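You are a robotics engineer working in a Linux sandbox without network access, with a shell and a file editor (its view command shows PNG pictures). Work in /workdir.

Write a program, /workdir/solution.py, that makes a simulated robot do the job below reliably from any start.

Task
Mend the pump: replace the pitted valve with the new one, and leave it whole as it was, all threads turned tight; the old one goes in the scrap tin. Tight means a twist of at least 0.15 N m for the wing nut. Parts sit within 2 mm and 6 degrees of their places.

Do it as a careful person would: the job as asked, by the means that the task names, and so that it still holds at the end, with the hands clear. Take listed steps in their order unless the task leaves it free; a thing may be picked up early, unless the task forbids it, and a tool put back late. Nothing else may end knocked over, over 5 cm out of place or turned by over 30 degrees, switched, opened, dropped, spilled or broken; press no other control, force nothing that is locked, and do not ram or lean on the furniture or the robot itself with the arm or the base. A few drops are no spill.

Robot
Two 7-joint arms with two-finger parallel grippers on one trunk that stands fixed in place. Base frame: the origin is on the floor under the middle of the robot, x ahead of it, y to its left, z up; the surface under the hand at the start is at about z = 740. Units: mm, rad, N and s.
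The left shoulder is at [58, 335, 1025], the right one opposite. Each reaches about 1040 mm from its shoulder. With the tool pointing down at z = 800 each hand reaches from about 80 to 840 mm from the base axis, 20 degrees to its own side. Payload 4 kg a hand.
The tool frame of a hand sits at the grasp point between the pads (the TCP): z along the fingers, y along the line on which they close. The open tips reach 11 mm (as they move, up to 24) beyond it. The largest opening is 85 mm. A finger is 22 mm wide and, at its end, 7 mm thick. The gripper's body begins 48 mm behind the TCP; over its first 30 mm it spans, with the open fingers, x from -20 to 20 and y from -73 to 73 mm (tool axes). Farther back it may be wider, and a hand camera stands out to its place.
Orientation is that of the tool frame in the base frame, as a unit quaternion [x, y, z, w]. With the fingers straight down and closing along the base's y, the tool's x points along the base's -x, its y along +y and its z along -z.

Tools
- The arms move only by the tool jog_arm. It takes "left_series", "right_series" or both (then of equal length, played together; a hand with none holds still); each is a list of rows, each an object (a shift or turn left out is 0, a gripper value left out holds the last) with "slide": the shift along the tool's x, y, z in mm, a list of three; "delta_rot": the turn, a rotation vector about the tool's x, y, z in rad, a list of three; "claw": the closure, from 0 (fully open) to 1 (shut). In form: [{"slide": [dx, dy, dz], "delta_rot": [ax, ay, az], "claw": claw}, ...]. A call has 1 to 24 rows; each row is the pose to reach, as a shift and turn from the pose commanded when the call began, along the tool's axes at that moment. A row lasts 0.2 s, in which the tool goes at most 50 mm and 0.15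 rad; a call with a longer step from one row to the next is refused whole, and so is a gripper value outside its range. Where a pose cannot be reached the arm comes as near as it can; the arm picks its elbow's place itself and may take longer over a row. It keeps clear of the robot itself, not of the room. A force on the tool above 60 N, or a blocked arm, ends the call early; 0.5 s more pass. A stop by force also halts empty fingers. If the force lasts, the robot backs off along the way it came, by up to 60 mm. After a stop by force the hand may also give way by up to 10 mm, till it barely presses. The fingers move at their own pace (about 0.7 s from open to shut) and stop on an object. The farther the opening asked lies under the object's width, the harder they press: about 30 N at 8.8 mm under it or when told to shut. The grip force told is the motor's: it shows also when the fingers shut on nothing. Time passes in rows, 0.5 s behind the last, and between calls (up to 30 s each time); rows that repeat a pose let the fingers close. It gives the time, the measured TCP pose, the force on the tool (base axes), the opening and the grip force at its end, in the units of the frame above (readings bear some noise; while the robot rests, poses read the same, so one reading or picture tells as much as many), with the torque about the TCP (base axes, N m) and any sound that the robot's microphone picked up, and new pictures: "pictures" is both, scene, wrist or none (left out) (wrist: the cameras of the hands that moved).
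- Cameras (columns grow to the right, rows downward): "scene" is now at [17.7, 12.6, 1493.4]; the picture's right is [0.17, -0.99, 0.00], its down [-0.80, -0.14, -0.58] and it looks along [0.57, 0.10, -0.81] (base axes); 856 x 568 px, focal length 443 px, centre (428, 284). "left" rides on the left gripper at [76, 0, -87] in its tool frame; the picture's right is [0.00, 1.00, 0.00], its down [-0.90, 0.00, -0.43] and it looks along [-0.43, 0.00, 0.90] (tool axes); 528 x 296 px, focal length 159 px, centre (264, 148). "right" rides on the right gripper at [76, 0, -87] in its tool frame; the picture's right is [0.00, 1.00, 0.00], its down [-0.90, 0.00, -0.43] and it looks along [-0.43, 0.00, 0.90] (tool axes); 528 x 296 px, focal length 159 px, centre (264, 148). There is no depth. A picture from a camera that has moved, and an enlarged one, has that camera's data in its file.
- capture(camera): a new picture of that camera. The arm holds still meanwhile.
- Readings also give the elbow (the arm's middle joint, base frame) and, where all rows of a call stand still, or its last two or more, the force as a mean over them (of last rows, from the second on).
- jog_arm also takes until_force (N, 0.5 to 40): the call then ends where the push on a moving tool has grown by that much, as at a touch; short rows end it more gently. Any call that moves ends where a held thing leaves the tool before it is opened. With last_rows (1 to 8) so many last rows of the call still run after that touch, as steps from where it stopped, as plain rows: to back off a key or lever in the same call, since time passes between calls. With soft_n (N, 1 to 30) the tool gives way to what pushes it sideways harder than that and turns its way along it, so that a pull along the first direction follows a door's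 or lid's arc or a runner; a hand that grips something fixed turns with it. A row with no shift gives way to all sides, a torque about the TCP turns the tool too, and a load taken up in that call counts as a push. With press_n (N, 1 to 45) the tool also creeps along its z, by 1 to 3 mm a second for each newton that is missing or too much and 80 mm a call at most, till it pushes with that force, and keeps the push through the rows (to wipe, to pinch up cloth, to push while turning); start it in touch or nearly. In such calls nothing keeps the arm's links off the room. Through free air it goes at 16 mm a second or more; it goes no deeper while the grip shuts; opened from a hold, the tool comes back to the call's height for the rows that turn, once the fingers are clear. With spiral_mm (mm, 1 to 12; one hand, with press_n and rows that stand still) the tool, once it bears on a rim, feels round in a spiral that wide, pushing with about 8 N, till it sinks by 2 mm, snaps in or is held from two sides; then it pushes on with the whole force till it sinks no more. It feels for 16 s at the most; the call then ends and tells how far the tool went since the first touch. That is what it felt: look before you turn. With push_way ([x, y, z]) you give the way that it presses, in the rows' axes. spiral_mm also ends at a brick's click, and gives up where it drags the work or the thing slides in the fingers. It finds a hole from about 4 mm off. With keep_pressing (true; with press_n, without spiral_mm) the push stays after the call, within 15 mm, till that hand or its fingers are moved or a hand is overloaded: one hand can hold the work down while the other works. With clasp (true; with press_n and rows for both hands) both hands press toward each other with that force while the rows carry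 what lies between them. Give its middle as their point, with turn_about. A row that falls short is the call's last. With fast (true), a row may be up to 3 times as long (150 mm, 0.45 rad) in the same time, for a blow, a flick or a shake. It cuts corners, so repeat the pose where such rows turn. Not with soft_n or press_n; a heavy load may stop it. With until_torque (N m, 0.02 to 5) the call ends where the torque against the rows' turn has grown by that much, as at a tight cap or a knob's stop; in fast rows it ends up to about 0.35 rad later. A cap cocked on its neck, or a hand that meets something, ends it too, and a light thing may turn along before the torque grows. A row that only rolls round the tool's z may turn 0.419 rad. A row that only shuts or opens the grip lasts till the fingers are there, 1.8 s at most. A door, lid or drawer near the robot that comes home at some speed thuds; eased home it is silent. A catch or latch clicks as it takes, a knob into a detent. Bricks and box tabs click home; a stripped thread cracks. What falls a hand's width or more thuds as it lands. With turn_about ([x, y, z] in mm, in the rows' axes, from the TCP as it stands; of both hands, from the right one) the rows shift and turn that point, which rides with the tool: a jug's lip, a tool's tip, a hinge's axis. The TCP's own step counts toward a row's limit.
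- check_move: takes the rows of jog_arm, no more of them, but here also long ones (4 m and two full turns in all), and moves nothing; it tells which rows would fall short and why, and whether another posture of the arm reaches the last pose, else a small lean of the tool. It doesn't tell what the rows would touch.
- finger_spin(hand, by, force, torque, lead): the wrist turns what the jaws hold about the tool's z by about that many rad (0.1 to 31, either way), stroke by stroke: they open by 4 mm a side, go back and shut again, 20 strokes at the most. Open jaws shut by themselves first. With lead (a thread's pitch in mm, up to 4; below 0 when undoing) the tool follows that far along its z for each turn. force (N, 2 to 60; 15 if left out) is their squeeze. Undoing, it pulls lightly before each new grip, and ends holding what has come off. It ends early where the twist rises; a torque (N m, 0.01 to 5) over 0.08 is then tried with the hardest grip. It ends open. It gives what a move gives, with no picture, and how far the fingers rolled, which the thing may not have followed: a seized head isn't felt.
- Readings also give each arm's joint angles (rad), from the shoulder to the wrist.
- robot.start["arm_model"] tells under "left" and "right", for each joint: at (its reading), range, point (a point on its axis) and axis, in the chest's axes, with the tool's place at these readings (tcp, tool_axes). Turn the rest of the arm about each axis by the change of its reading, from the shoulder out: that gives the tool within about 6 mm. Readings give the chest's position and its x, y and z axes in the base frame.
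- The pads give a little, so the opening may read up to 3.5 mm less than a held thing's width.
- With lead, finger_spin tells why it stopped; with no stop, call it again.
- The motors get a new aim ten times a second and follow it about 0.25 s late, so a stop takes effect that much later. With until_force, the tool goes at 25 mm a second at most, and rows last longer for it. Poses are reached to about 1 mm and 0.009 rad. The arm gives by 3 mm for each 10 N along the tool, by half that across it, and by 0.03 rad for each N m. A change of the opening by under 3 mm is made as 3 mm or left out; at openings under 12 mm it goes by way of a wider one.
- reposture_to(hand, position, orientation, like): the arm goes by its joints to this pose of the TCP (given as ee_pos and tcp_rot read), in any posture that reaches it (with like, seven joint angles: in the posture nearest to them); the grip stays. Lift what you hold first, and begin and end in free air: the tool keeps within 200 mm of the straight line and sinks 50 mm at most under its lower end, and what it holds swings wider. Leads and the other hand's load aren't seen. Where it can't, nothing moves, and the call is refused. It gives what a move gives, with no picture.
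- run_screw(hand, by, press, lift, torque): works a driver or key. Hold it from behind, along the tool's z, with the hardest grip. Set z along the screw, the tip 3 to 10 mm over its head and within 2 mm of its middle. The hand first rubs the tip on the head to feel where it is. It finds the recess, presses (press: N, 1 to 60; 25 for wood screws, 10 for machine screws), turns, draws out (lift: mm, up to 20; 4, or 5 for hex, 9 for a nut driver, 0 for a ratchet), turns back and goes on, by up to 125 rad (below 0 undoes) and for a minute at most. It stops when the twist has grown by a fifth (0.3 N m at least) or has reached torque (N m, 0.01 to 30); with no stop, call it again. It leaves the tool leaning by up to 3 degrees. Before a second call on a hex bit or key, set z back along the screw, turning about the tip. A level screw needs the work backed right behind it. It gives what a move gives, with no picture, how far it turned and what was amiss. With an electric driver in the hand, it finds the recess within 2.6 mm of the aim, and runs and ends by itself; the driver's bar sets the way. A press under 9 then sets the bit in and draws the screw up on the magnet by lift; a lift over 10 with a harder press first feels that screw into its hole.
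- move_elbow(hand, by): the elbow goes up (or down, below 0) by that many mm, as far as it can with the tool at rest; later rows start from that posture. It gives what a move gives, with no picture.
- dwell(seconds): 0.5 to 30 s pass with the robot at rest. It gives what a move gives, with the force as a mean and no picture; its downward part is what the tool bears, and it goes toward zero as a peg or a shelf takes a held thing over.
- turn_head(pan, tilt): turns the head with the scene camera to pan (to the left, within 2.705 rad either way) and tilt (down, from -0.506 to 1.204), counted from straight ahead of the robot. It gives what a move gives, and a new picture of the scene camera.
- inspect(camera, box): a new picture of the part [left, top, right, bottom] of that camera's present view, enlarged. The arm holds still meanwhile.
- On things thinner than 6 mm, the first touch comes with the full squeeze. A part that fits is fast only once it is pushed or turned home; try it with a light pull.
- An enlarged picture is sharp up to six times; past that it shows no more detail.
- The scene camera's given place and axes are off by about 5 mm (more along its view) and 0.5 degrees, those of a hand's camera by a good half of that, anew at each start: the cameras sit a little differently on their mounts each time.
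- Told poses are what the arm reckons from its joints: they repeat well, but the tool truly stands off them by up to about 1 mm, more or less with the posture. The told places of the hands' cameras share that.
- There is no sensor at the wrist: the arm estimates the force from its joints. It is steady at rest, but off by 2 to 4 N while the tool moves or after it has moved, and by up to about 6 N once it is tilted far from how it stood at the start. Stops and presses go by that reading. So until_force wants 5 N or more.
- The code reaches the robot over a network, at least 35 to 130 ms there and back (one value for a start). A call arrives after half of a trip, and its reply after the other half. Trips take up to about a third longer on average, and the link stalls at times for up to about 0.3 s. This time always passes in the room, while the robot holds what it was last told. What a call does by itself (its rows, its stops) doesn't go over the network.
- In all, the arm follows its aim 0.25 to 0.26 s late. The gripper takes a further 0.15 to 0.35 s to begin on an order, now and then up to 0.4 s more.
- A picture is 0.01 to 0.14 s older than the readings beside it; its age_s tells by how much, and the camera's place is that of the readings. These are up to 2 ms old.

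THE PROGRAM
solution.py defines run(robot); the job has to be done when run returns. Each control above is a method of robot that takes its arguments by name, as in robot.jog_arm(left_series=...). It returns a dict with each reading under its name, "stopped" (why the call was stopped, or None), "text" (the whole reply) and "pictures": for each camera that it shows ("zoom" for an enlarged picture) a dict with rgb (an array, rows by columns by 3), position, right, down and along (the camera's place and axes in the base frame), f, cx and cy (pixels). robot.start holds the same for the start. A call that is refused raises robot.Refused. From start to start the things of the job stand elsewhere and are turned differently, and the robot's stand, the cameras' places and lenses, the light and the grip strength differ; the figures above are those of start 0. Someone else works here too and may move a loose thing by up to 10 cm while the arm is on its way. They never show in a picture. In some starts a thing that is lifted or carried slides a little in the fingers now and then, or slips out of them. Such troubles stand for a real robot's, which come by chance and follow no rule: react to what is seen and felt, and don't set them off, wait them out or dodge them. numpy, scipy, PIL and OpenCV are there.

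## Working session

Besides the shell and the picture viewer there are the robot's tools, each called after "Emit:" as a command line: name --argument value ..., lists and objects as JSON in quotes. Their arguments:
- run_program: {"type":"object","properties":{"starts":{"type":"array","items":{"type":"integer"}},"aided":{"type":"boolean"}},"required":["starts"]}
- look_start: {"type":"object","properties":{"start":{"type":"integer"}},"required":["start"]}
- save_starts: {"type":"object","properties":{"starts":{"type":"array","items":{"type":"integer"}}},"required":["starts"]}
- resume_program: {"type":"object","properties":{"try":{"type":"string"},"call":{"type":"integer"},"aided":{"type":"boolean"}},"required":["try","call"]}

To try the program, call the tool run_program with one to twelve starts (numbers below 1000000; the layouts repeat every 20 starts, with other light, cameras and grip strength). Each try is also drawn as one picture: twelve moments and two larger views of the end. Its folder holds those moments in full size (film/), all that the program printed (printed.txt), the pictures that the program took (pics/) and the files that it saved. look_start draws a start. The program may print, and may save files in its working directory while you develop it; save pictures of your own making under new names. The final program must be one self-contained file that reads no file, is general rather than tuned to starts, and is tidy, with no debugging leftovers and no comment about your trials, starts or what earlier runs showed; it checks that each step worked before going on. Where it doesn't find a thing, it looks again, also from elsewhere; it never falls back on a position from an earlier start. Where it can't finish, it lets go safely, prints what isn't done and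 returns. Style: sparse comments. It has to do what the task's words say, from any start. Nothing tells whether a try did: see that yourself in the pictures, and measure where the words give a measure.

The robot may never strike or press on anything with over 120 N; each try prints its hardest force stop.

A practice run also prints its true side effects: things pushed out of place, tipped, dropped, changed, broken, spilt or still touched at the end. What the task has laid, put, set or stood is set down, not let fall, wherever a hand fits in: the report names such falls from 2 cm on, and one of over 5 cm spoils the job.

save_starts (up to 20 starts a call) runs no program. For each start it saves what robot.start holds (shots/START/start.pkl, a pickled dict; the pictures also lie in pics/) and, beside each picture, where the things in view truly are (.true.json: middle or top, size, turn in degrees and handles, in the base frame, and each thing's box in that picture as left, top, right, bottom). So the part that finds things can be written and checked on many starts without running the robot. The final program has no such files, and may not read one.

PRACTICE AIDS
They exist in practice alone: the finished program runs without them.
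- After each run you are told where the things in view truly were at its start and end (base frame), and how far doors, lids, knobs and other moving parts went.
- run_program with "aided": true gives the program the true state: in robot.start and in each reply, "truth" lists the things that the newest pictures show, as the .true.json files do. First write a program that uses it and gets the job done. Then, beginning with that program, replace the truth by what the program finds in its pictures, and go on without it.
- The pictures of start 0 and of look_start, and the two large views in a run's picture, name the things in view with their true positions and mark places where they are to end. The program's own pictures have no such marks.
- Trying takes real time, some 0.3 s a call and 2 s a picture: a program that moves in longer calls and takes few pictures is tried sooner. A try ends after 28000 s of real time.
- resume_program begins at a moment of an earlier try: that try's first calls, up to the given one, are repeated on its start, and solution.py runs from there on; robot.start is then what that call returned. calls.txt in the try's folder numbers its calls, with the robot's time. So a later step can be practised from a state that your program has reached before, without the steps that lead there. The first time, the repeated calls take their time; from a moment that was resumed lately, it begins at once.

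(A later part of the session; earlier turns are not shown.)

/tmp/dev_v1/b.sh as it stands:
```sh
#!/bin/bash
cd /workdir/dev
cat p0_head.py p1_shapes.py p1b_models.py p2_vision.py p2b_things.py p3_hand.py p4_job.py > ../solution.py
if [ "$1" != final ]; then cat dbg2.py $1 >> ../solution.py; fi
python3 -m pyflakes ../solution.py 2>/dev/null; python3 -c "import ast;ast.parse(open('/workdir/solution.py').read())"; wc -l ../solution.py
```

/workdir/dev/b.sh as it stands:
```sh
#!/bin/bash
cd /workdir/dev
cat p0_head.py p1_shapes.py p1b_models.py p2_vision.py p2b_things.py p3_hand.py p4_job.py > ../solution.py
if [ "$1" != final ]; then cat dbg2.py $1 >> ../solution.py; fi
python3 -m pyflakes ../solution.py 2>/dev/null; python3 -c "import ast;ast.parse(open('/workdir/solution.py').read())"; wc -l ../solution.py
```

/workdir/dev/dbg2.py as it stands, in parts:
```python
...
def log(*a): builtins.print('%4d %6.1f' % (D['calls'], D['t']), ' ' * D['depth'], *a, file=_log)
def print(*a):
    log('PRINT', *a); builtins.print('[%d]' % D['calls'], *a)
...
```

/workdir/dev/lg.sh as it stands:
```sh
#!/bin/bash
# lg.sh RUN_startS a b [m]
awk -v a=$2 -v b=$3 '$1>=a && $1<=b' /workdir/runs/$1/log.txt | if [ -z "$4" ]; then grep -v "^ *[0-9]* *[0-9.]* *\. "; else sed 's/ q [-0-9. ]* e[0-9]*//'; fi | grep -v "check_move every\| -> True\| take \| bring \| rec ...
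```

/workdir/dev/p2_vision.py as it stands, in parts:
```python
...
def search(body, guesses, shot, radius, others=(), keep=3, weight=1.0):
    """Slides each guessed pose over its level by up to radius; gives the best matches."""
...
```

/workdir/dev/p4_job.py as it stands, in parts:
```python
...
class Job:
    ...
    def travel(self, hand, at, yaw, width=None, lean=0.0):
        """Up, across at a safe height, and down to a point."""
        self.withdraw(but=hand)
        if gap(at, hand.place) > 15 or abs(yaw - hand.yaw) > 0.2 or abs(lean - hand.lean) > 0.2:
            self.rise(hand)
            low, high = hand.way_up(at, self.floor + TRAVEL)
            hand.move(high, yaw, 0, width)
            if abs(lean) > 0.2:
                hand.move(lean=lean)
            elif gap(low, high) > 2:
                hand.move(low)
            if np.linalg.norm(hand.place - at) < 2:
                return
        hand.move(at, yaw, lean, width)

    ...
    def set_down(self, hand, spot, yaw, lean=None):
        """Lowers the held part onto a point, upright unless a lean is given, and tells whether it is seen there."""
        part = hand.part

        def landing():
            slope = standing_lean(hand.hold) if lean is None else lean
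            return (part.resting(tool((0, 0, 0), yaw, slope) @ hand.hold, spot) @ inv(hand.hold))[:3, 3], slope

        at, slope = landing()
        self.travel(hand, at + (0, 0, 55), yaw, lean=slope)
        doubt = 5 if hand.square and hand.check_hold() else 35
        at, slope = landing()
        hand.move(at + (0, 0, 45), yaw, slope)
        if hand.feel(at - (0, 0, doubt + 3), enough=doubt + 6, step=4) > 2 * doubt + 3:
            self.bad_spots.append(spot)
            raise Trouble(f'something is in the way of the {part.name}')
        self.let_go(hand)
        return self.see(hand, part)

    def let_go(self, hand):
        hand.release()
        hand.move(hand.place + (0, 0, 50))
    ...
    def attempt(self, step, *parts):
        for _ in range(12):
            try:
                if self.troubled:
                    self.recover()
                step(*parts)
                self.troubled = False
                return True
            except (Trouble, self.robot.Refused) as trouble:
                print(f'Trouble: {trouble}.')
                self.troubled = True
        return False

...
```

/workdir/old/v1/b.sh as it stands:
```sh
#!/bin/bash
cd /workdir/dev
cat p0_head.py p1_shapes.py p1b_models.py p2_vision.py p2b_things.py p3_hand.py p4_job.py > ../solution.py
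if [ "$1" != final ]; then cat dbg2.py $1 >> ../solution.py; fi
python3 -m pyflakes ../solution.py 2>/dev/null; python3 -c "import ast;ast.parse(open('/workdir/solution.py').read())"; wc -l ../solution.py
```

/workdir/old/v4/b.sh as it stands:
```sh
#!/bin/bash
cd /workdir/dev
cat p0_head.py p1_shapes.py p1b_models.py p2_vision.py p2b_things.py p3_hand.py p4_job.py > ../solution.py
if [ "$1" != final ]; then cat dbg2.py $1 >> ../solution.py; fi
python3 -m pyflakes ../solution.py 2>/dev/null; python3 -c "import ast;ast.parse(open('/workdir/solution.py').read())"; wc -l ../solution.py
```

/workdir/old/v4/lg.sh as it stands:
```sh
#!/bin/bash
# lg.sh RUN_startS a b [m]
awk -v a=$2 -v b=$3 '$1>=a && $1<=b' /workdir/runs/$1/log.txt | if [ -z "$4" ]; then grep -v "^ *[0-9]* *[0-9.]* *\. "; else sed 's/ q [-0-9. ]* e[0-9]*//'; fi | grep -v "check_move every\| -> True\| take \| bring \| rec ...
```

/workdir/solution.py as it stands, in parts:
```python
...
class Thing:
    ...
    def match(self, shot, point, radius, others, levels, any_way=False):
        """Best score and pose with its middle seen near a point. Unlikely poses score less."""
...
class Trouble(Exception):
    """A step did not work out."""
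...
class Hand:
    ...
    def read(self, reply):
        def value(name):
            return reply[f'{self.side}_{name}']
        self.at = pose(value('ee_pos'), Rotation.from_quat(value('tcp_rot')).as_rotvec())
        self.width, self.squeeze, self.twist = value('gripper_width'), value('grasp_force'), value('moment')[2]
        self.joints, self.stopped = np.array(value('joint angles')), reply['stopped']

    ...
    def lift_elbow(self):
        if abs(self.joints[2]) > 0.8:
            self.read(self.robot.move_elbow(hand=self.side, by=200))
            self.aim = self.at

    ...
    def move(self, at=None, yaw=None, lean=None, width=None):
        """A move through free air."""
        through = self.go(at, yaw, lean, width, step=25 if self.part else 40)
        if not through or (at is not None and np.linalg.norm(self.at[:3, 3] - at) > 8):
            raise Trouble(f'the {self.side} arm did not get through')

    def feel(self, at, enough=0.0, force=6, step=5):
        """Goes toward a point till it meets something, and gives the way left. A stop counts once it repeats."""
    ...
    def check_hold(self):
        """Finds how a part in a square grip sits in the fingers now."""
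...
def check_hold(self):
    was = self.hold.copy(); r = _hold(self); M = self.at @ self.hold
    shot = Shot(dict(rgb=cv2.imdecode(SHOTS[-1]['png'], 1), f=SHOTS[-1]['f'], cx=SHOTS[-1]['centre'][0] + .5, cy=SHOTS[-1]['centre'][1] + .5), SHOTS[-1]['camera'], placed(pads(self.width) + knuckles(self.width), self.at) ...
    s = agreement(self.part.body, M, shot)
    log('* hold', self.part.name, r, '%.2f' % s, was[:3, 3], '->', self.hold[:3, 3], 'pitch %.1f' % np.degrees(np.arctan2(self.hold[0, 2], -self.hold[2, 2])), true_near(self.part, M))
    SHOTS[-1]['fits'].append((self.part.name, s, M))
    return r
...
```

```bash
cd /workdir; dev/lg.sh 033_start126 243 300 m | cut -c1-200
```

```text
 243 538.9 . r 3 [ 457.2 -200.9 940.4] y-1.18 w 48.4 F [-1.7, -1.7, 1.1] M -0.17 
 243 538.9 DROP left wing nut
 244 540.4 . r 1 [ 457.2 -200.9 940.4] y-1.18 w 0.0 F [-1.9, -1.7, 1.1] M -0.17 
 244 540.4 PRINT Trouble: the left wing nut slipped out of the fingers.
 245 541.6 . r 1 [ 457.2 -200.9 940.4] y-1.18 w 16.0 F [-1.8, -1.6, 1.1] M -0.17 
 246 542.8 . r 3 [ 457.3 -201. 940.4] y-1.18 w 16.0 F [-0.9, -0.1, 0.1] M -0.32 
 247 545.4 . r 10 [ 581.1 -174.2 940.7] y0.00 w 56.0 F [-1.8, -0.4, 0.2] M -0.2 
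 248 545.4 * follow scrap tin 0.72 [ 583. -176.8 754.2] h1.57 t0.0 err [ 3. -1.8 6. ] tyaw -90.0 ttilt None
 249 548.9 . r 13 [515.3 -0.9 940.3] y-1.57 w 56.0 F [0.6, -1.9, -0.8] M -0.24 
 250 548.9 * follow pump 0.77 [515.6 -1.1 756. ] h-0.01 t0.0 err [ 0.6 -1.2 1. ] tyaw -90.0 ttilt 0
 250 548.9 lay_aside left wing nut
 250 548.9 find left wing nut
 250 548.9 changes left wing nut
 251 553.0 . r 12 [ 480.6 -469.4 1000. ] y-0.60 w 56.0 F [-0.4, -1.7, -0.1] M -0.24 
 252 553.0 -> ([515.8 38.9 870. ] h1.57 t0.0 [ 387.4 -280.4 755.7] h0.00 t0.0)
 252 553.0 follow_up left wing nut [515.8 38.9 870. ] h1.57 t0.0
 253 556.0 . l 11 [516.9 38.5 939.6] y0.01 w 56.4 F [-0.6, 0.9, 0.0] M -0.15 
 254 556.0 * follow left wing nut 0.00 [516. 37.5 869.8] h1.65 t0.0 err [ 1. 77.5 0.8] tyaw -90.0 ttilt 0
 254 556.0 * match left wing nut 0.29 [514.1 15.9 891.8] h0.15 t59.8 err [ 7.6 57.2 17.8] tyaw -90.0 ttilt 0
 254 556.0 -> (0.29 [514.1 15.9 891.8] h0.15 t59.8)
 254 556.0 follow_up left wing nut [ 387.4 -280.4 755.7] h0.00 t0.0
 255 577.7 . l 11 [479.6 469.1 998.8] y0.60 w 56.4 F [0.2, -0.6, -1.0] M -0.22 
 256 580.3 . r 6 [ 387.5 -281.2 940.9] y0.00 w 56.0 F [-1.2, 0.4, -0.3] M -0.12 
 257 580.3 * follow left wing nut 0.18 [ 388.3 -279.8 755.7] h0.00 t0.0 err [-3.7 2.2 9.7] tyaw 109.0 ttilt 44
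 257 580.3 * match left wing nut 0.60 [ 400.1 -286. 746.7] h2.60 t43.7 err [ 2.3 -0.4 -2.1] tyaw 109.0 ttilt 44
 257 580.3 -> (0.50 [ 399.8 -286. 747.9] h2.60 t43.7)
 258 591.6 . r 1 [ 393.9 -282.7 941. ] y0.00 w 56.0 F [-1.6, -1.0, 0.5] M -0.12 
 259 591.6 * follow left wing nut 0.65 [ 399.4 -285.8 747.7] h2.60 t42.5 err [ 1.7 -0.3 -1. ] tyaw 109.0 ttilt 44
 259 591.6 -> ([ 394.2 -282.4 770.6] -1.72 0 23.04 39.04 False 0.00)
 260 595.5 . r 14 [ 394.4 -282.3 941. ] y-1.72 w 38.8 F [-0.7, -0.9, -0.7] M -0.11 
 261 596.8 . r 3 [ 394.3 -282.2 840.4] y-1.72 w 38.8 F [-0.5, -0.2, 1.0] M -0.16 
 262 596.8 * follow left wing nut 0.70 [ 398.6 -285.8 749.1] h2.61 t43.1 err [ 0.8 -0.3 0.4] tyaw 109.0 ttilt 44
 262 596.8 -> ([ 393.3 -283. 770.6] -1.71 0 23.00 39.00 False 0.00)
 263 598.1 . r 1 [ 393.2 -283.3 840.9] y-1.71 w 38.8 F [0.0, -0.3, 0.1] M -0.23 
 264 601.3 . r 15 [ 393.5 -283.4 790.7] y-1.71 w 38.8 F [-1.9, 0.4, 2.7] M -0.02 TOUCH 13
 265 602.5 . r 5 [ 393.7 -283.6 790.6] y-1.72 w 38.8 F [0.1, -0.1, -0.1] M -0.17 TOUCH 3
 265 602.5 PRINT Trouble: something is in the way of the fingers at the left wing nut.
 266 604.3 . r 6 [ 393.6 -283.4 815.4] y-1.71 w 38.8 F [-1.1, -1.0, -0.6] M -0.33 
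 267 605.7 . r 4 [ 394.2 -284.1 940.9] y-1.71 w 38.8 F [-0.6, -0.8, -0.5] M -0.13 
 268 609.3 . r 14 [ 583.4 -176.2 938.7] y0.01 w 56.0 F [0.3, -0.3, 0.5] M -0.31 
 269 609.3 * follow scrap tin 0.68 [ 583.2 -176.5 754.2] h1.57 t0.0 err [ 3.2 -1.5 6. ] tyaw -90.0 ttilt None
 270 612.8 . r 13 [516.5 -1.5 941.1] y-1.57 w 56.0 F [-0.8, 0.9, -0.2] M -0.09 
 271 612.8 * follow pump 0.77 [515.7 -1.1 755.7] h-0.00 t0.0 err [ 0.7 -1.2 0.7] tyaw -90.0 ttilt 0
 271 612.8 lay_aside left wing nut
 272 616.5 . r 13 [ 392.6 -282.6 940.6] y-0.00 w 56.0 F [0.5, 0.5, -0.7] M -0.25 
 273 616.5 * follow left wing nut 0.65 [ 399.4 -285.9 747.6] h2.59 t42.2 err [ 1.8 -0.3 -1. ] tyaw 108.0 ttilt 43
 273 616.5 -> ([ 394.6 -281.7 770.8] -0.95 0 17.70 33.70 False 0.00)
 274 619.7 . r 8 [ 394.3 -281.6 940.8] y-0.95 w 34.0 F [0.4, 0.7, -0.4] M -0.31 
 275 621.0 . r 3 [ 394.3 -281.8 841. ] y-0.95 w 34.0 F [-0.1, 0.0, -0.9] M -0.22 
 276 621.0 * follow left wing nut 0.65 [ 398.7 -286.2 748.5] h2.59 t43.1 err [ 0.9 -0.6 -0.2] tyaw 108.0 ttilt 43
 276 621.0 -> ([ 393.9 -282.3 770.8] -0.95 0 17.84 33.84 False 0.00)
 277 622.7 . r 1 [ 394.3 -281.9 840.9] y-0.95 w 34.0 F [-0.1, -0.1, -0.8] M -0.21 
 278 625.7 . r 14 [ 393.9 -282.6 791.4] y-0.95 w 34.0 F [0.9, 0.0, 1.3] M -0.2 TOUCH 12
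 279 626.8 . r 5 [ 394. -282.5 791.4] y-0.95 w 34.0 F [0.1, 1.1, 2.7] M -0.19 TOUCH 2
 279 626.8 PRINT Trouble: something is in the way of the fingers at the left wing nut.
 280 628.6 . r 6 [ 394. -282.5 816.1] y-0.95 w 34.0 F [-0.2, -0.2, 0.6] M -0.17 
 281 630.0 . r 4 [ 392.8 -281.6 940.9] y-0.95 w 34.0 F [-0.7, 0.0, 0.8] M -0.26 
 282 632.5 . r 8 [ 583.3 -175.5 940.3] y-0.00 w 56.0 F [0.9, 0.1, 0.2] M -0.07 
 283 632.5 * follow scrap tin 0.70 [ 582.9 -176.7 754.2] h1.57 t0.0 err [ 2.9 -1.7 6. ] tyaw -90.0 ttilt None
 284 636.1 . r 13 [515.6 -1.8 939.5] y-1.57 w 56.0 F [-0.5, -0.6, 0.9] M -0.16 
 285 636.1 * follow pump 0.78 [515.6 -1. 755.8] h-0.01 t0.0 err [ 0.6 -1.2 0.8] tyaw -90.0 ttilt 0
 285 636.1 lay_aside left wing nut
 285 636.1 find left wing nut
 285 636.1 changes left wing nut
 286 640.2 . r 12 [ 479.8 -469. 1001. ] y-0.60 w 56.0 F [-0.4, 0.5, -0.9] M -0.16 
 287 640.2 -> ([515.8 38.9 869.8] h1.57 t0.0 [ 386.3 -280.3 755.7] h0.00 t0.0)
 287 640.2 follow_up left wing nut [515.8 38.9 869.8] h1.57 t0.0
 288 644.0 . l 11 [516.2 40.2 942.3] y0.01 w 56.4 F [-0.2, 0.6, 0.1] M -0.08 
 289 644.0 * follow left wing nut 0.00 [517.4 39. 868.8] h1.61 t0.0 err [ 2.4 79. -0.2] tyaw -90.0 ttilt 0
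 289 644.0 * match left wing nut 0.28 [516.6 16. 887.8] h0.17 t57.7 err [ 9.9 57.5 14.1] tyaw -90.0 ttilt 0
 289 644.0 -> (0.28 [516.6 16. 887.8] h0.17 t57.7)
 289 644.0 follow_up left wing nut [ 386.3 -280.3 755.7] h0.00 t0.0
 290 666.6 . l 11 [ 480.2 469.4 1000.2] y0.60 w 56.4 F [-0.4, 0.3, -0.6] M 0.0 
 291 669.1 . r 6 [ 386.7 -280.8 941.5] y-0.00 w 56.0 F [-0.5, -0.1, 0.5] M -0.27 
 292 669.1 * follow left wing nut 0.16 [ 388.9 -279.3 755.9] h-0.06 t0.0 err [-3.1 2.7 9.9] tyaw 107.0 ttilt 43
 292 669.1 * match left wing nut 0.61 [ 399. -286.4 749.7] h2.56 t41.3 err [ 1.5 -0.8 1.2] tyaw 107.0 ttilt 43
 292 669.1 -> (0.50 [ 399.7 -286.4 747.6] h2.56 t41.3)
 293 680.2 . r 6 [ 480.1 -470.5 999.6] y-0.60 w 56.0 F [-0.5, -1.8, 0.7] M -0.06 
 294 680.2 * sightings left wing nut 0.59 [ 388.1 -279.5 755.6] h2.18 t0.0 err [-3.9 2.5 9.6] tyaw 107.0 ttilt 43
 294 680.2 * sightings left wing nut 0.40 [427. 305.9 763.2] h0.41 t86.6 err [ -78.9 349.8 -115.2] tyaw -90.0 ttilt 0
 294 680.2 * sightings left wing nut 0.37 [352.2 383.9 763.1] h-0.61 t87.1 err [-154.6 418.2 -115.4] tyaw -90.0 ttilt 0
 294 680.2 * sightings left wing nut 0.31 [467.3 327.1 755.4] h2.19 t0.0 err [ -47.7 367.1 -113.6] tyaw -90.0 ttilt 0
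 294 680.2 follow_up left wing nut [ 388.1 -279.5 755.6] h2.18 t0.0
 295 687.0 . r 6 [ 387.8 -279.8 939.6] y0.00 w 56.0 F [-1.5, -0.6, -1.2] M -0.17 
 296 687.0 * follow left wing nut 0.27 [ 391.1 -283.1 755.1] h2.12 t0.0 err [-0.9 -1.1 9. ] tyaw 107.0 ttilt 43
 296 687.0 * match left wing nut 0.61 [ 399.8 -286.6 746.6] h2.56 t42.1 err [ 2.2 -0.9 -2. ] tyaw 107.0 ttilt 43
 296 687.0 -> (0.50 [ 399.5 -286.6 747.7] h2.56 t42.1)
 296 687.0 follow_up left wing nut [ 682.8 -297.1 764.4] h-1.91 t89.4
 297 698.7 . r 8 [ 679.9 -305.2 940.3] y0.00 w 56.0 F [0.3, -0.5, 0.3] M -0.15 
 298 698.7 * follow left wing nut 0.16 [ 684.7 -287.4 765. ] h-1.67 t94.0 err [291.7 -15.3 8.3] tyaw 107.0 ttilt 43
 298 698.7 * match left wing nut 0.40 [ 674.3 -317.7 765.4] h3.12 t105.9 err [272.8 -35.6 6.7] tyaw 107.0 ttilt 43
 298 698.7 -> (0.30 [ 674.6 -317.8 764.1] h3.12 t105.9)
 299 709.0 . r 8 [644.2 -0.5 940.3] y0.00 w 56.0 F [-1.5, -0.2, -1.2] M -0.16 
 300 709.0 * sightings left wing nut 0.35 [ 780.2 -284.6 755.8] h1.54 t0.0 err [ 265.2 -244.6 -113.3] tyaw -90.0 ttilt 0
 300 709.0 follow_up left wing nut [ 780.2 -284.6 755.8] h1.54 t0.0
```

```bash
cd /workdir; awk '$1>=163 && $1<=200' runs/033_start134/log.txt | grep "^ *[0-9]* *[0-9.]* *\. \|check_move" | sed 's/  */ /g; s/ F \[[^]]*\] M [-0-9.]*//' | cut -c1-230; grep -h "blocked" runs/0{24,25,27,28,29,30,31,33}_*/log.txt -c | paste -sd' '; grep "blocked" runs/0{24,25,27,28,29,30,31,33}_*/log.txt | sed 's/  */ /g; s/ F \[[^]]*\] M [-0-9.]*//' | cut -c1-220 | grep -v 033_start134 | head -30
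```

```text
 163 361.3 . l 13 [ 480.4 470.3 1000.6] y0.60 w 49.6 q -1.0 0.6 -1.0 1.5 0.5 1.3 2.4 e1385 
 164 364.7 . r 10 [ 465. -111.7 939.7] y-0.01 w 56.4 q 0.3 0.5 -0.3 1.6 0.2 1.1 2.5 e1398 
 166 364.7 check_move every row is in reach
 167 367.7 . r 10 [459. -98.3 940.6] y-1.19 w 50.4 q 0.5 0.5 -0.1 1.6 0.0 1.1 1.4 e1402 
 168 369.0 . r 3 [459.6 -97.6 940.7] y-1.19 w 50.4 q 0.8 0.5 0.1 1.6 0.3 1.2 1.1 e1387 
 169 370.4 . r 3 [459.3 -98.7 840.8] y-1.19 w 50.4 q 0.8 0.7 0.1 1.7 0.3 0.9 1.0 e1352 
 171 370.4 check_move every row is in reach
 172 371.6 . r 1 [459. -97.6 840.8] y-1.18 w 50.4 q 0.8 0.7 0.1 1.7 0.4 0.9 1.0 e1352 
 173 375.4 . r 12 [459.8 -96.9 781. ] y-1.18 w 50.4 q 0.8 0.8 0.1 1.7 0.4 0.8 1.0 e1322 
 174 377.3 . r 1 [459.7 -96.9 781. ] y-1.18 w 34.0 q 0.8 0.8 0.1 1.7 0.4 0.8 1.0 e1322 
 175 379.1 . r 6 [459.4 -97.5 805.8] y-1.18 w 34.0 q 0.8 0.7 0.1 1.7 0.4 0.9 1.0 e1335 
 176 381.0 . r 6 [460.1 -97.5 940.8] y-1.18 w 34.0 q 0.8 0.5 0.1 1.6 0.3 1.2 1.1 e1387 
 177 382.3 . r 3 [460. -97.3 940.6] y-1.18 w 34.0 q 0.5 0.5 -0.0 1.6 0.0 1.1 1.4 e1402 
 179 382.3 check_move every row is in reach
 180 384.2 . r 4 [439. -11.3 939.8] y-1.57 w 34.0 q 0.7 0.5 0.0 1.5 -0.0 1.1 0.9 e1387 
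 181 386.6 . r 9 [439.7 -11.6 940.6] y-1.57 w 34.0 q -0.6 1.0 -1.0 2.1 -1.0 0.4 2.4 e1267 
 182 388.3 . r 5 [437.6 -7.3 856.5] y-1.55 w 34.0 q -0.5 1.2 -1.0 2.1 -1.0 0.3 2.6 e1173 stopped in row 5 (right hand): the arm was blocked (upper arm on something outside); the commanded pose is now the measured one
 183 390.1 . r 6 [437.7 -9. 882.1] y-1.56 w 34.0 q -0.5 1.1 -1.0 2.1 -1.0 0.3 2.5 e1202 
 184 391.3 . r 3 [437.8 -9.6 941.6] y-1.56 w 34.0 q -0.5 1.0 -1.0 2.1 -1.0 0.4 2.4 e1271 
 185 394.5 . r 9 [437.7 -9.1 941.2] y-1.56 w 34.0 q 0.7 0.5 0.0 1.5 -0.0 1.1 0.9 e1387 
 187 394.5 check_move every row is in reach
 188 396.5 . r 1 [439.2 -12. 940.7] y-1.57 w 34.0 q 0.7 0.5 0.0 1.5 -0.0 1.1 0.9 e1387 
 189 398.9 . r 9 [439.7 -12.6 941. ] y-1.57 w 34.0 q -0.6 1.0 -1.1 2.1 -0.9 0.4 2.3 e1253 
 190 401.1 . r 5 [434.9 -6.5 888.2] y-1.56 w 34.0 q -0.5 1.1 -1.0 2.1 -1.0 0.3 2.5 e1210 stopped in row 4 (right hand): the arm was blocked; the commanded pose is now the measured one
 191 402.9 . r 6 [434.7 -6.2 913. ] y-1.56 w 34.0 q -0.5 1.0 -1.0 2.1 -1.0 0.4 2.5 e1241 
 192 403.9 . r 2 [435.4 -6. 940.3] y-1.56 w 34.0 q -0.5 1.0 -1.0 2.1 -1.0 0.4 2.4 e1271 
 193 407.1 . r 9 [435.3 -6.2 939.8] y-1.56 w 34.0 q 0.7 0.5 0.0 1.5 -0.0 1.1 0.9 e1386 
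 195 407.1 check_move every row is in reach
 196 409.1 . r 1 [439. -11.1 940.7] y-1.57 w 34.0 q 0.7 0.5 0.0 1.5 -0.0 1.1 0.9 e1387 
 197 411.6 . r 9 [439.3 -11.3 940.9] y-1.57 w 34.0 q -0.6 1.0 -1.0 2.1 -1.0 0.4 2.4 e1265 
 198 414.0 . r 5 [437. -7.3 858.8] y-1.55 w 34.0 q -0.5 1.2 -0.9 2.1 -1.1 0.3 2.7 e1184 stopped in row 5 (right hand): the arm was blocked; the commanded pose is now the measured one
 199 415.8 . r 6 [437. -7.1 884.1] y-1.55 w 34.0 q -0.5 1.1 -0.9 2.1 -1.1 0.4 2.6 e1216 
 200 417.0 . r 3 [436.9 -6.9 940.2] y-1.55 w 34.0 q -0.5 0.9 -1.0 2.0 -1.0 0.5 2.4 e1278 
0 0 0 0 0 0 0 0 0 0 0 0 0 0 0 0 0 0 0 0 0 0 0 0 0 0 0 0 0 0 0 0 0 0 0 0 0 0 0 0 0 0 0 0 0 0 0 0 0 0 0 0 0 0 0 0 0 0 0 0 0 0 0 0 0 0 0 0 0 0 0 0 0 0 0 0 10 0 0 0 0 0 0 0 0
```

View /workdir/runs/033_start134/film.png

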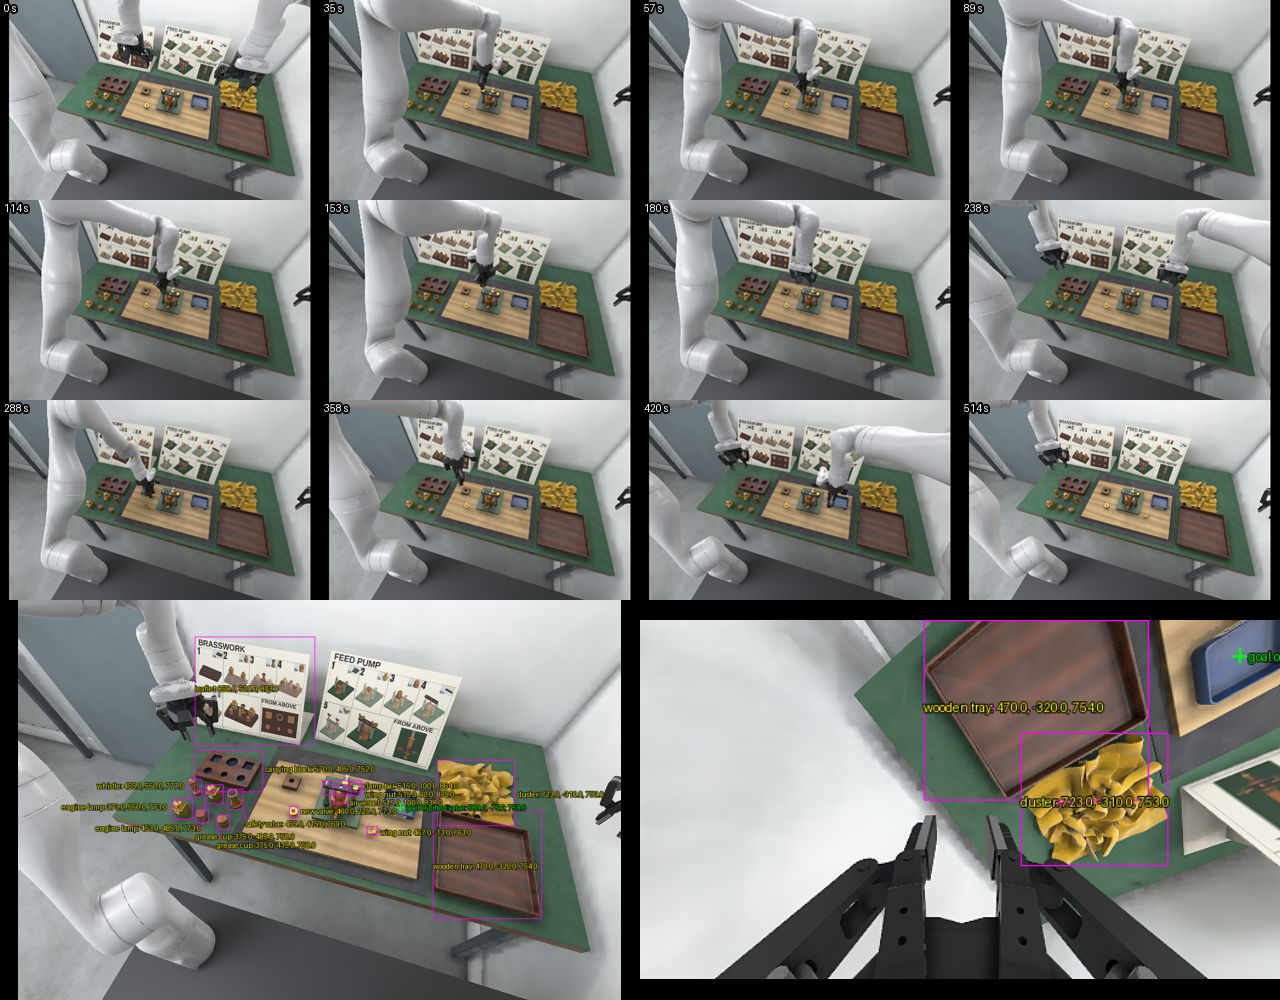

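```bash
cd /workdir; cat > /tmp/elb.py <<'E'
import glob,re,numpy as np
rows=[]
for f in sorted(glob.glob('runs/0[23][0-9]_*/log.txt')):
    if int(f[5:8])<27: continue
    lo={'l':(9999,None),'r':(9999,None)}
    for l in open(f):
        m=re.search(r'^ *(\d+) +[\d.]+ +\. ([lr]) (\S+) \[([^\]]*)\] y(\S+) .* q ([-0-9. ]+) e(\d+)',l)
        if not m: continue
        q=list(map(float,m[6].split())); s=1 if m[2]=='l' else -1
        out=-s*q[0]; ey=335*s+420*np.sin(q[1])*np.sin(out)
        v=-s*ey
        if v<lo[m[2]][0]: lo[m[2]]=(v,(m[1],m[3],m[4],m[5],q,m[7]))
    rows.append((f[5:-8],lo))
for side in 'rl':
    print(side)
    for f,lo in sorted(rows,key=lambda r:r[1][side][0])[:14]: print(f,round(lo[side][0]),lo[side][1])
E
python3 /tmp/elb.py
```

```text
r
029_start84 -650 ('191', '6', ' 479.3 -470.7 1000.4', '-0.60', [-1.1, 1.0, -1.7, 1.5, 1.0, 1.7, 2.0], '1258')
033_start126 -563 ('384', '7', ' 384.1 -275.9 1009.6', '-0.62', [-0.7, 1.0, -2.0, 1.9, 0.9, 1.7, 1.2], '1261')
033_start145 -556 ('281', '1', ' 510.1 -221.2  785.3', '-1.57', [-0.6, 1.2, -0.3, 1.7, -0.9, 1.1, 2.7], '1197')
029_start91 -535 ('417', '8', ' 480.8 -471.1 1000. ', '-0.60', [-1.0, 0.6, -1.0, 1.5, 0.5, 1.3, 2.4], '1383')
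033_start134 -535 ('181', '9', '439.7 -11.6 940.6', '-1.57', [-0.6, 1.0, -1.0, 2.1, -1.0, 0.4, 2.4], '1267')
029_start85 -505 ('252', '3', ' 585.4 -247.5  840.5', '-2.15', [-0.6, 0.8, -0.7, 1.9, -0.6, 0.3, 1.7], '1314')
031_start129 -493 ('179', '20', ' 479.8 -469.7 1000.6', '-0.60', [-0.9, 0.5, -0.9, 1.5, 0.4, 1.3, 2.5], '1393')
031_start84 -493 ('528', '12', ' 479.5 -471.3 1000.2', '-0.59', [-0.9, 0.5, -0.9, 1.5, 0.4, 1.3, 2.5], '1397')
029_start83 -479 ('396', '8', ' 480.4 -469.4  999.9', '-0.60', [-0.8, 0.5, -0.7, 1.5, 0.3, 1.3, 2.6], '1404')
031_start117 -479 ('498', '9', ' 479.4 -470.1 1000.3', '-0.60', [-0.8, 0.5, -0.7, 1.5, 0.3, 1.3, 2.6], '1405')
033_start147 -479 ('259', '7', ' 479.5 -469.6 1000.1', '-0.60', [-0.8, 0.5, -0.7, 1.5, 0.3, 1.3, 2.6], '1404')
027_start65 -452 ('189', '7', ' 480.2 -470.2  999.8', '-0.60', [-0.8, 0.4, -0.7, 1.6, 0.3, 1.2, 2.6], '1407')
028_start63 -452 ('334', '13', ' 479.5 -469.8  999.9', '-0.60', [-0.8, 0.4, -0.6, 1.6, 0.3, 1.2, 2.6], '1408')
030_start115 -452 ('394', '13', ' 516.6 -212.8  940.2', '0.00', [-0.4, 0.8, -1.2, 1.6, 0.8, 1.3, 2.2], '1316')
l
031_start120 -688 ('285', '14', '582.9 223.1 777. ', '-4.32', [-1.0, 1.5, -1.0, 1.8, -0.4, 0.4, 2.1], '1071')
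033_start129 -652 ('378', '14', '384.6 153.9 778.6', '1.57', [-0.9, 1.3, -0.7, 2.1, -0.7, 0.5, 2.7], '1134')
033_start140 -625 ('284', '5', '530.2 162.5 834.3', '1.57', [-0.8, 1.3, -0.9, 1.7, -0.4, 0.8, 2.1], '1154')
028_start76 -605 ('61', '13', '377.   51.6 778. ', '-4.71', [-0.7, 1.5, -1.0, 2.2, -0.9, 0.1, 2.8], '1041')
029_start86 -569 ('110', '13', '571.  111.1 776.9', '-4.71', [-0.6, 1.4, -0.8, 1.5, -0.5, 0.7, 2.2], '1112')
031_start84 -563 ('523', '19', '480.1 471.1 999.5', '0.60', [-1.0, 0.7, -1.2, 1.5, 0.6, 1.4, 2.3], '1361')
033_start126 -535 ('125', '10', '478.  482.3 940.5', '-0.00', [-1.0, 0.6, -1.0, 1.6, 0.5, 1.2, 3.0], '1370')
033_start134 -535 ('163', '13', ' 480.4  470.3 1000.6', '0.60', [-1.0, 0.6, -1.0, 1.5, 0.5, 1.3, 2.4], '1385')
028_start7 -533 ('38', '13', '476.5   1.8 777.9', '-4.71', [-0.5, 1.4, -0.9, 1.9, -1.0, 0.3, 2.7], '1104')
030_start107 -533 ('118', '14', '473.    5.4 776.3', '1.57', [-0.5, 1.4, -0.9, 1.9, -1.0, 0.3, 2.7], '1105')
031_start129 -523 ('144', '5', '400.  496.8 939.8', '-0.01', [-1.2, 0.5, -1.1, 1.9, 0.5, 1.1, 3.1], '1392')
033_start141 -514 ('466', '14', '491.2 173.2 784.9', '1.57', [-0.5, 1.1, -0.3, 1.8, -1.0, 1.0, 2.8], '1201')
031_start138 -504 ('366', '10', '431.6 466.5 939.8', '-0.00', [-1.0, 0.5, -1.0, 1.8, 0.5, 1.1, 3.0], '1396')
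027_start7 -496 ('38', '12', '476.6   1.5 775.7', '-4.71', [-0.4, 1.4, -0.8, 1.9, -1.1, 0.4, 2.8], '1118')
```

```bash
cd /workdir; sed -n 178,186p runs/033_start134/calls.txt | cut -c1-150; cat > dev/e11.py <<'E'

def experiment(robot):
    r = robot.r
    def show(tag, rep):
        builtins.print(tag, np.array(rep['right_ee_pos']), 'q', np.round(rep['right_joint angles'], 2).tolist(), 'elbow', rep['right_elbow'], 'w', rep['right_gripper_width'], str(rep['stopped'])[:60])
        return rep
    rep = show('start', r.start)
    def down(rep, dz, n):
        R = Rotation.from_quat(rep['right_tcp_rot']).as_matrix()
        return r.jog_arm(right_series=[{'slide': (R.T @ [0, 0, -dz * k / n]).tolist()} for k in range(1, n + 1)])
    rep = show('elbow', r.move_elbow(hand='right', by=200))
    rep = show('down', down(rep, 105, 5))
    rep = show('down', down(rep, 45, 10))
    rep = show('up', down(rep, -150, 7))
E
dev/b.sh e11.py
```

```text
178 382.4 s inspect
179 382.8 s check_move
180 384.2 s jog_arm
181 386.6 s jog_arm
182 388.3 s jog_arm
183 390.1 s jog_arm
184 391.3 s jog_arm
185 394.5 s jog_arm
186 394.6 s inspect
1734 ../solution.py
```

Emit:
resume_program --try "033_start134" --call 181 --aided true

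```text
start 134: the program ran to its end; ended at 395 s after 4 calls; force stops 0; side effects: pump nut0 is still touched; picture: runs/034_start134/film.png
truly, at the start (base frame, mm): new valve middle [460.0, 225.0, 773.0], turned -79.0 degrees; air vessel middle [515.0, 100.0, 838.0], turned -90.0 degrees; clamp bar middle [515.0, 100.0, 864.0], turned -90.0 degrees; wing nut middle [515.0, 140.0, 879.0], turned -90.0 degrees; wing nut middle [515.0, 60.0, 879.0], turned -90.0 degrees; pump tin top [580.0, -75.0, 759.0], turned -90.0 degrees; feed pump middle [545.0, 100.0, 817.0], turned -90.0 degrees; safety valve middle [455.0, 415.0, 769.0], turned -90.0 degrees; pump kit board middle [510.0, 100.0, 758.0], turned -90.0 degrees; scrap tin middle [580.0, -75.0, 766.0], turned -90.0 degrees; grease cup middle [375.0, 415.0, 758.0], turned -90.0 degrees; engine lamp middle [453.0, 485.0, 773.0], turned -90.0 degrees; wooden tray middle [470.0, -320.0, 754.0], turned -90.0 degrees; grease cup middle [375.0, 485.0, 758.0], turned -90.0 degrees; carrying block middle [570.0, 495.0, 752.0], turned -90.0 degrees; whistle middle [455.0, 550.0, 777.0], turned -90.0 degrees
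truly, at the end (base frame, mm): new valve middle [460.0, 225.0, 773.0], turned -79.0 degrees; air vessel middle [515.0, 100.0, 838.0], turned -90.0 degrees; clamp bar middle [515.0, 100.0, 864.0], turned -90.0 degrees; wing nut middle [438.0, 5.0, 925.0], turned -168.0 degrees; wing nut middle [515.0, 60.0, 879.0], turned -90.0 degrees; pump tin top [580.0, -75.0, 759.0], turned -90.0 degrees; feed pump middle [545.0, 100.0, 817.0], turned -90.0 degrees; pump kit board middle [510.0, 100.0, 758.0], turned -90.0 degrees; engine lamp middle [453.0, 485.0, 773.0], turned -90.0 degrees; scrap tin middle [580.0, -75.0, 766.0], turned -90.0 degrees; whistle middle [455.0, 550.0, 777.0], turned -90.0 degrees; safety valve middle [455.0, 415.0, 769.0], turned -90.0 degrees; grease cup middle [375.0, 485.0, 758.0], turned -90.0 degrees; carrying block middle [570.0, 495.0, 752.0], turned -90.0 degrees; grease cup middle [375.0, 415.0, 758.0], turned -90.0 degrees; engine lamp middle [373.0, 550.0, 773.0], turned -90.0 degrees
start [439.7 -11.5 940.7] q [-0.55, 0.97, -1.01, 2.05, -0.99, 0.45, 2.38] elbow [347.9, -518.0, 1267.0] w 34.0 None
elbow [438.7 -10.9 940.2] q [-0.04, 0.68, -0.18, 2.07, -1.44, 1.04, 2.69] elbow [322.0, -345.2, 1354.2] w 34.0 None
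down [439.5 -10.8 834.8] q [-0.04, 0.96, -0.18, 2.06, -1.56, 1.0, 3.0] elbow [402.9, -348.0, 1269.0] w 34.0 None
down [439.3 -11.4 790.5] q [0.32, 1.08, 0.32, 2.04, -1.72, 1.42, 3.06] elbow [415.1, -217.0, 1220.9] w 34.0 None
up [438.8 -11.2 940.1] q [0.37, 0.69, 0.38, 2.09, -1.55, 1.38, 2.72] elbow [312.0, -240.1, 1349.0] w 34.0 None
```

```bash
cd /workdir; python3 - <<'E'
p='dev/p4_job.py'
s=open(p).read()
def rep(a,b):
    global s
    assert s.count(a)==1,a
    s=s.replace(a,b)
rep("""                hand.move(lean=lean)
            elif""","""                hand.move(lean=lean)
                hand.lift_elbow()
            elif""")
rep("""        at, slope = landing()
        self.travel(hand, at + (0, 0, 55), yaw, lean=slope)
        doubt = 5 if hand.square and hand.check_hold() else 35
        at, slope = landing()
        hand.move(at + (0, 0, 45), yaw, slope)
        if hand.feel(at - (0, 0, doubt + 3), enough=doubt + 6, step=4) > 2 * doubt + 3:
            self.bad_spots.append(spot)
            raise Trouble(f'something is in the way of the {part.name}')
""","""        try:
            at, slope = landing()
            self.travel(hand, at + (0, 0, 55), yaw, lean=slope)
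            doubt = 5 if hand.square and hand.check_hold() else 35
            at, slope = landing()
            hand.move(at + (0, 0, 45), yaw, slope)
            if hand.feel(at - (0, 0, doubt + 3), enough=doubt + 6, step=4) > 2 * doubt + 3:
                raise Trouble(f'something is in the way of the {part.name}')
        except Trouble:
            if hand.part:
                self.bad_spots.append(spot)
            raise
""")
rep("except (Trouble, self.robot.Refused) as trouble:","except (Trouble, self.robot.Refused, ValueError, cv2.error) as trouble:")
open(p,'w').write(s)
E
dev/b.sh final; awk 'length>120' solution.py; python3 -m pycodestyle --max-line-length=120 solution.py 2>&1 | head; grep -n "#" solution.py; grep -n "open(\|pickle\|truth\|print(" solution.py; tail -c 60 solution.py | od -c | tail -3
python3 - <<'E'
import ast,re
s=open('/workdir/solution.py').read()
t=ast.parse(s)
names=set()
for n in ast.walk(t):
    if isinstance(n,(ast.FunctionDef,ast.ClassDef)): names.add(n.name)
for n in t.body:
    if isinstance(n,ast.Assign):
        for x in ast.walk(n.targets[0]):
            if isinstance(x,ast.Name): names.add(x.id)
for n in ast.walk(t):
    if isinstance(n,ast.Attribute) and isinstance(n.ctx,ast.Store): names.add(n.attr)
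print('used once:',[n for n in names if len(re.findall(r'\b'+n+r'\b',s))<2])
L=s.split('\n')
for i,l in enumerate(L):
    if re.match(r'(def|class) ',l) and not(L[i-1]=='' and (L[i-2]=='' or L[i-2].startswith('#')) or L[i-1].startswith('#')): print('blank',i+1,l)
    if l=='' and i>2 and L[i-1]=='' and L[i-2]=='': print('3 blanks',i+1)
    if l.startswith('# ----') and not (L[i-1]=='' and L[i-2]==''): print('section',i+1)
E
```

```text
1613 ../solution.py
python3.13: No module named pycodestyle
14:# ---------------------------------------------------------------- poses (4 x 4, mm)
67:# ---------------------------------------------------------------- shapes
174:# ---------------------------------------------------------------- the things, each with its origin under its middle
207:PLAY = 16  # how much wider than a part the fingers open
248:# ---------------------------------------------------------------- fitting shapes to pictures
407:# ---------------------------------------------------------------- finding things
409:# Tints are tests on log(red / green), log(green / blue) and brightness.
613:# ---------------------------------------------------------------- the arms
864:# ---------------------------------------------------------------- the job
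870:TIGHT = 0.75  # as read, which includes the wrist's own friction
875:# Only a square pick fixes how the part sits in the fingers; any other just fetches it out of a corner.
876:# The fingers may be stopped short of their goal by a rim beside the part.
920:    # ------------------------------------------------------------ what is where
1001:            # One picture gives the distance of a toppled part only roughly.
1040:    # ------------------------------------------------------------ searching
1126:    # ------------------------------------------------------------ getting about
1169:    # ------------------------------------------------------------ taking
1193:                # The pads' lowest corner is drawn in toward the contact till it clears the floor.
1307:    # ------------------------------------------------------------ setting down
1418:    # ------------------------------------------------------------ putting together
1448:    # ------------------------------------------------------------ wing nuts
1561:    # ------------------------------------------------------------ the whole
1582:                print(f'Trouble: {trouble}.')
1609:        print('Not done: ' + '; '.join(left) + '.' if left else 'The pump is mended.')
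0000040   b   o   t   )   :  \n                   J   o   b   (   r   o
0000060   b   o   t   )   .   w   o   r   k   (   )  \n
0000074
used once: ['UP', 'run']
```

```bash
cd /workdir; sed -i '/^UP = np.array/d' dev/p0_head.py; grep -n "\bUP\b" dev/*.py | grep "^dev/p\|dbg2"; dev/b.sh final; sed -n 1,16p solution.py; mkdir -p old/v5; cp solution.py dev/p*.py old/v5/; md5sum solution.py
```

```text
1612 ../solution.py
"""Mend the feed pump: take it apart, swap the pitted valve for the new one and rebuild it."""
from collections import namedtuple
from itertools import product

import cv2
import numpy as np
from scipy.spatial import KDTree
from scipy.spatial.transform import Rotation

PI = np.pi


# ---------------------------------------------------------------- poses (4 x 4, mm)

def pose(at=(0, 0, 0), turn=(0, 0, 0)):
    M = np.eye(4)
565e882a720265100e2c4e4b6001ecea  solution.py
```

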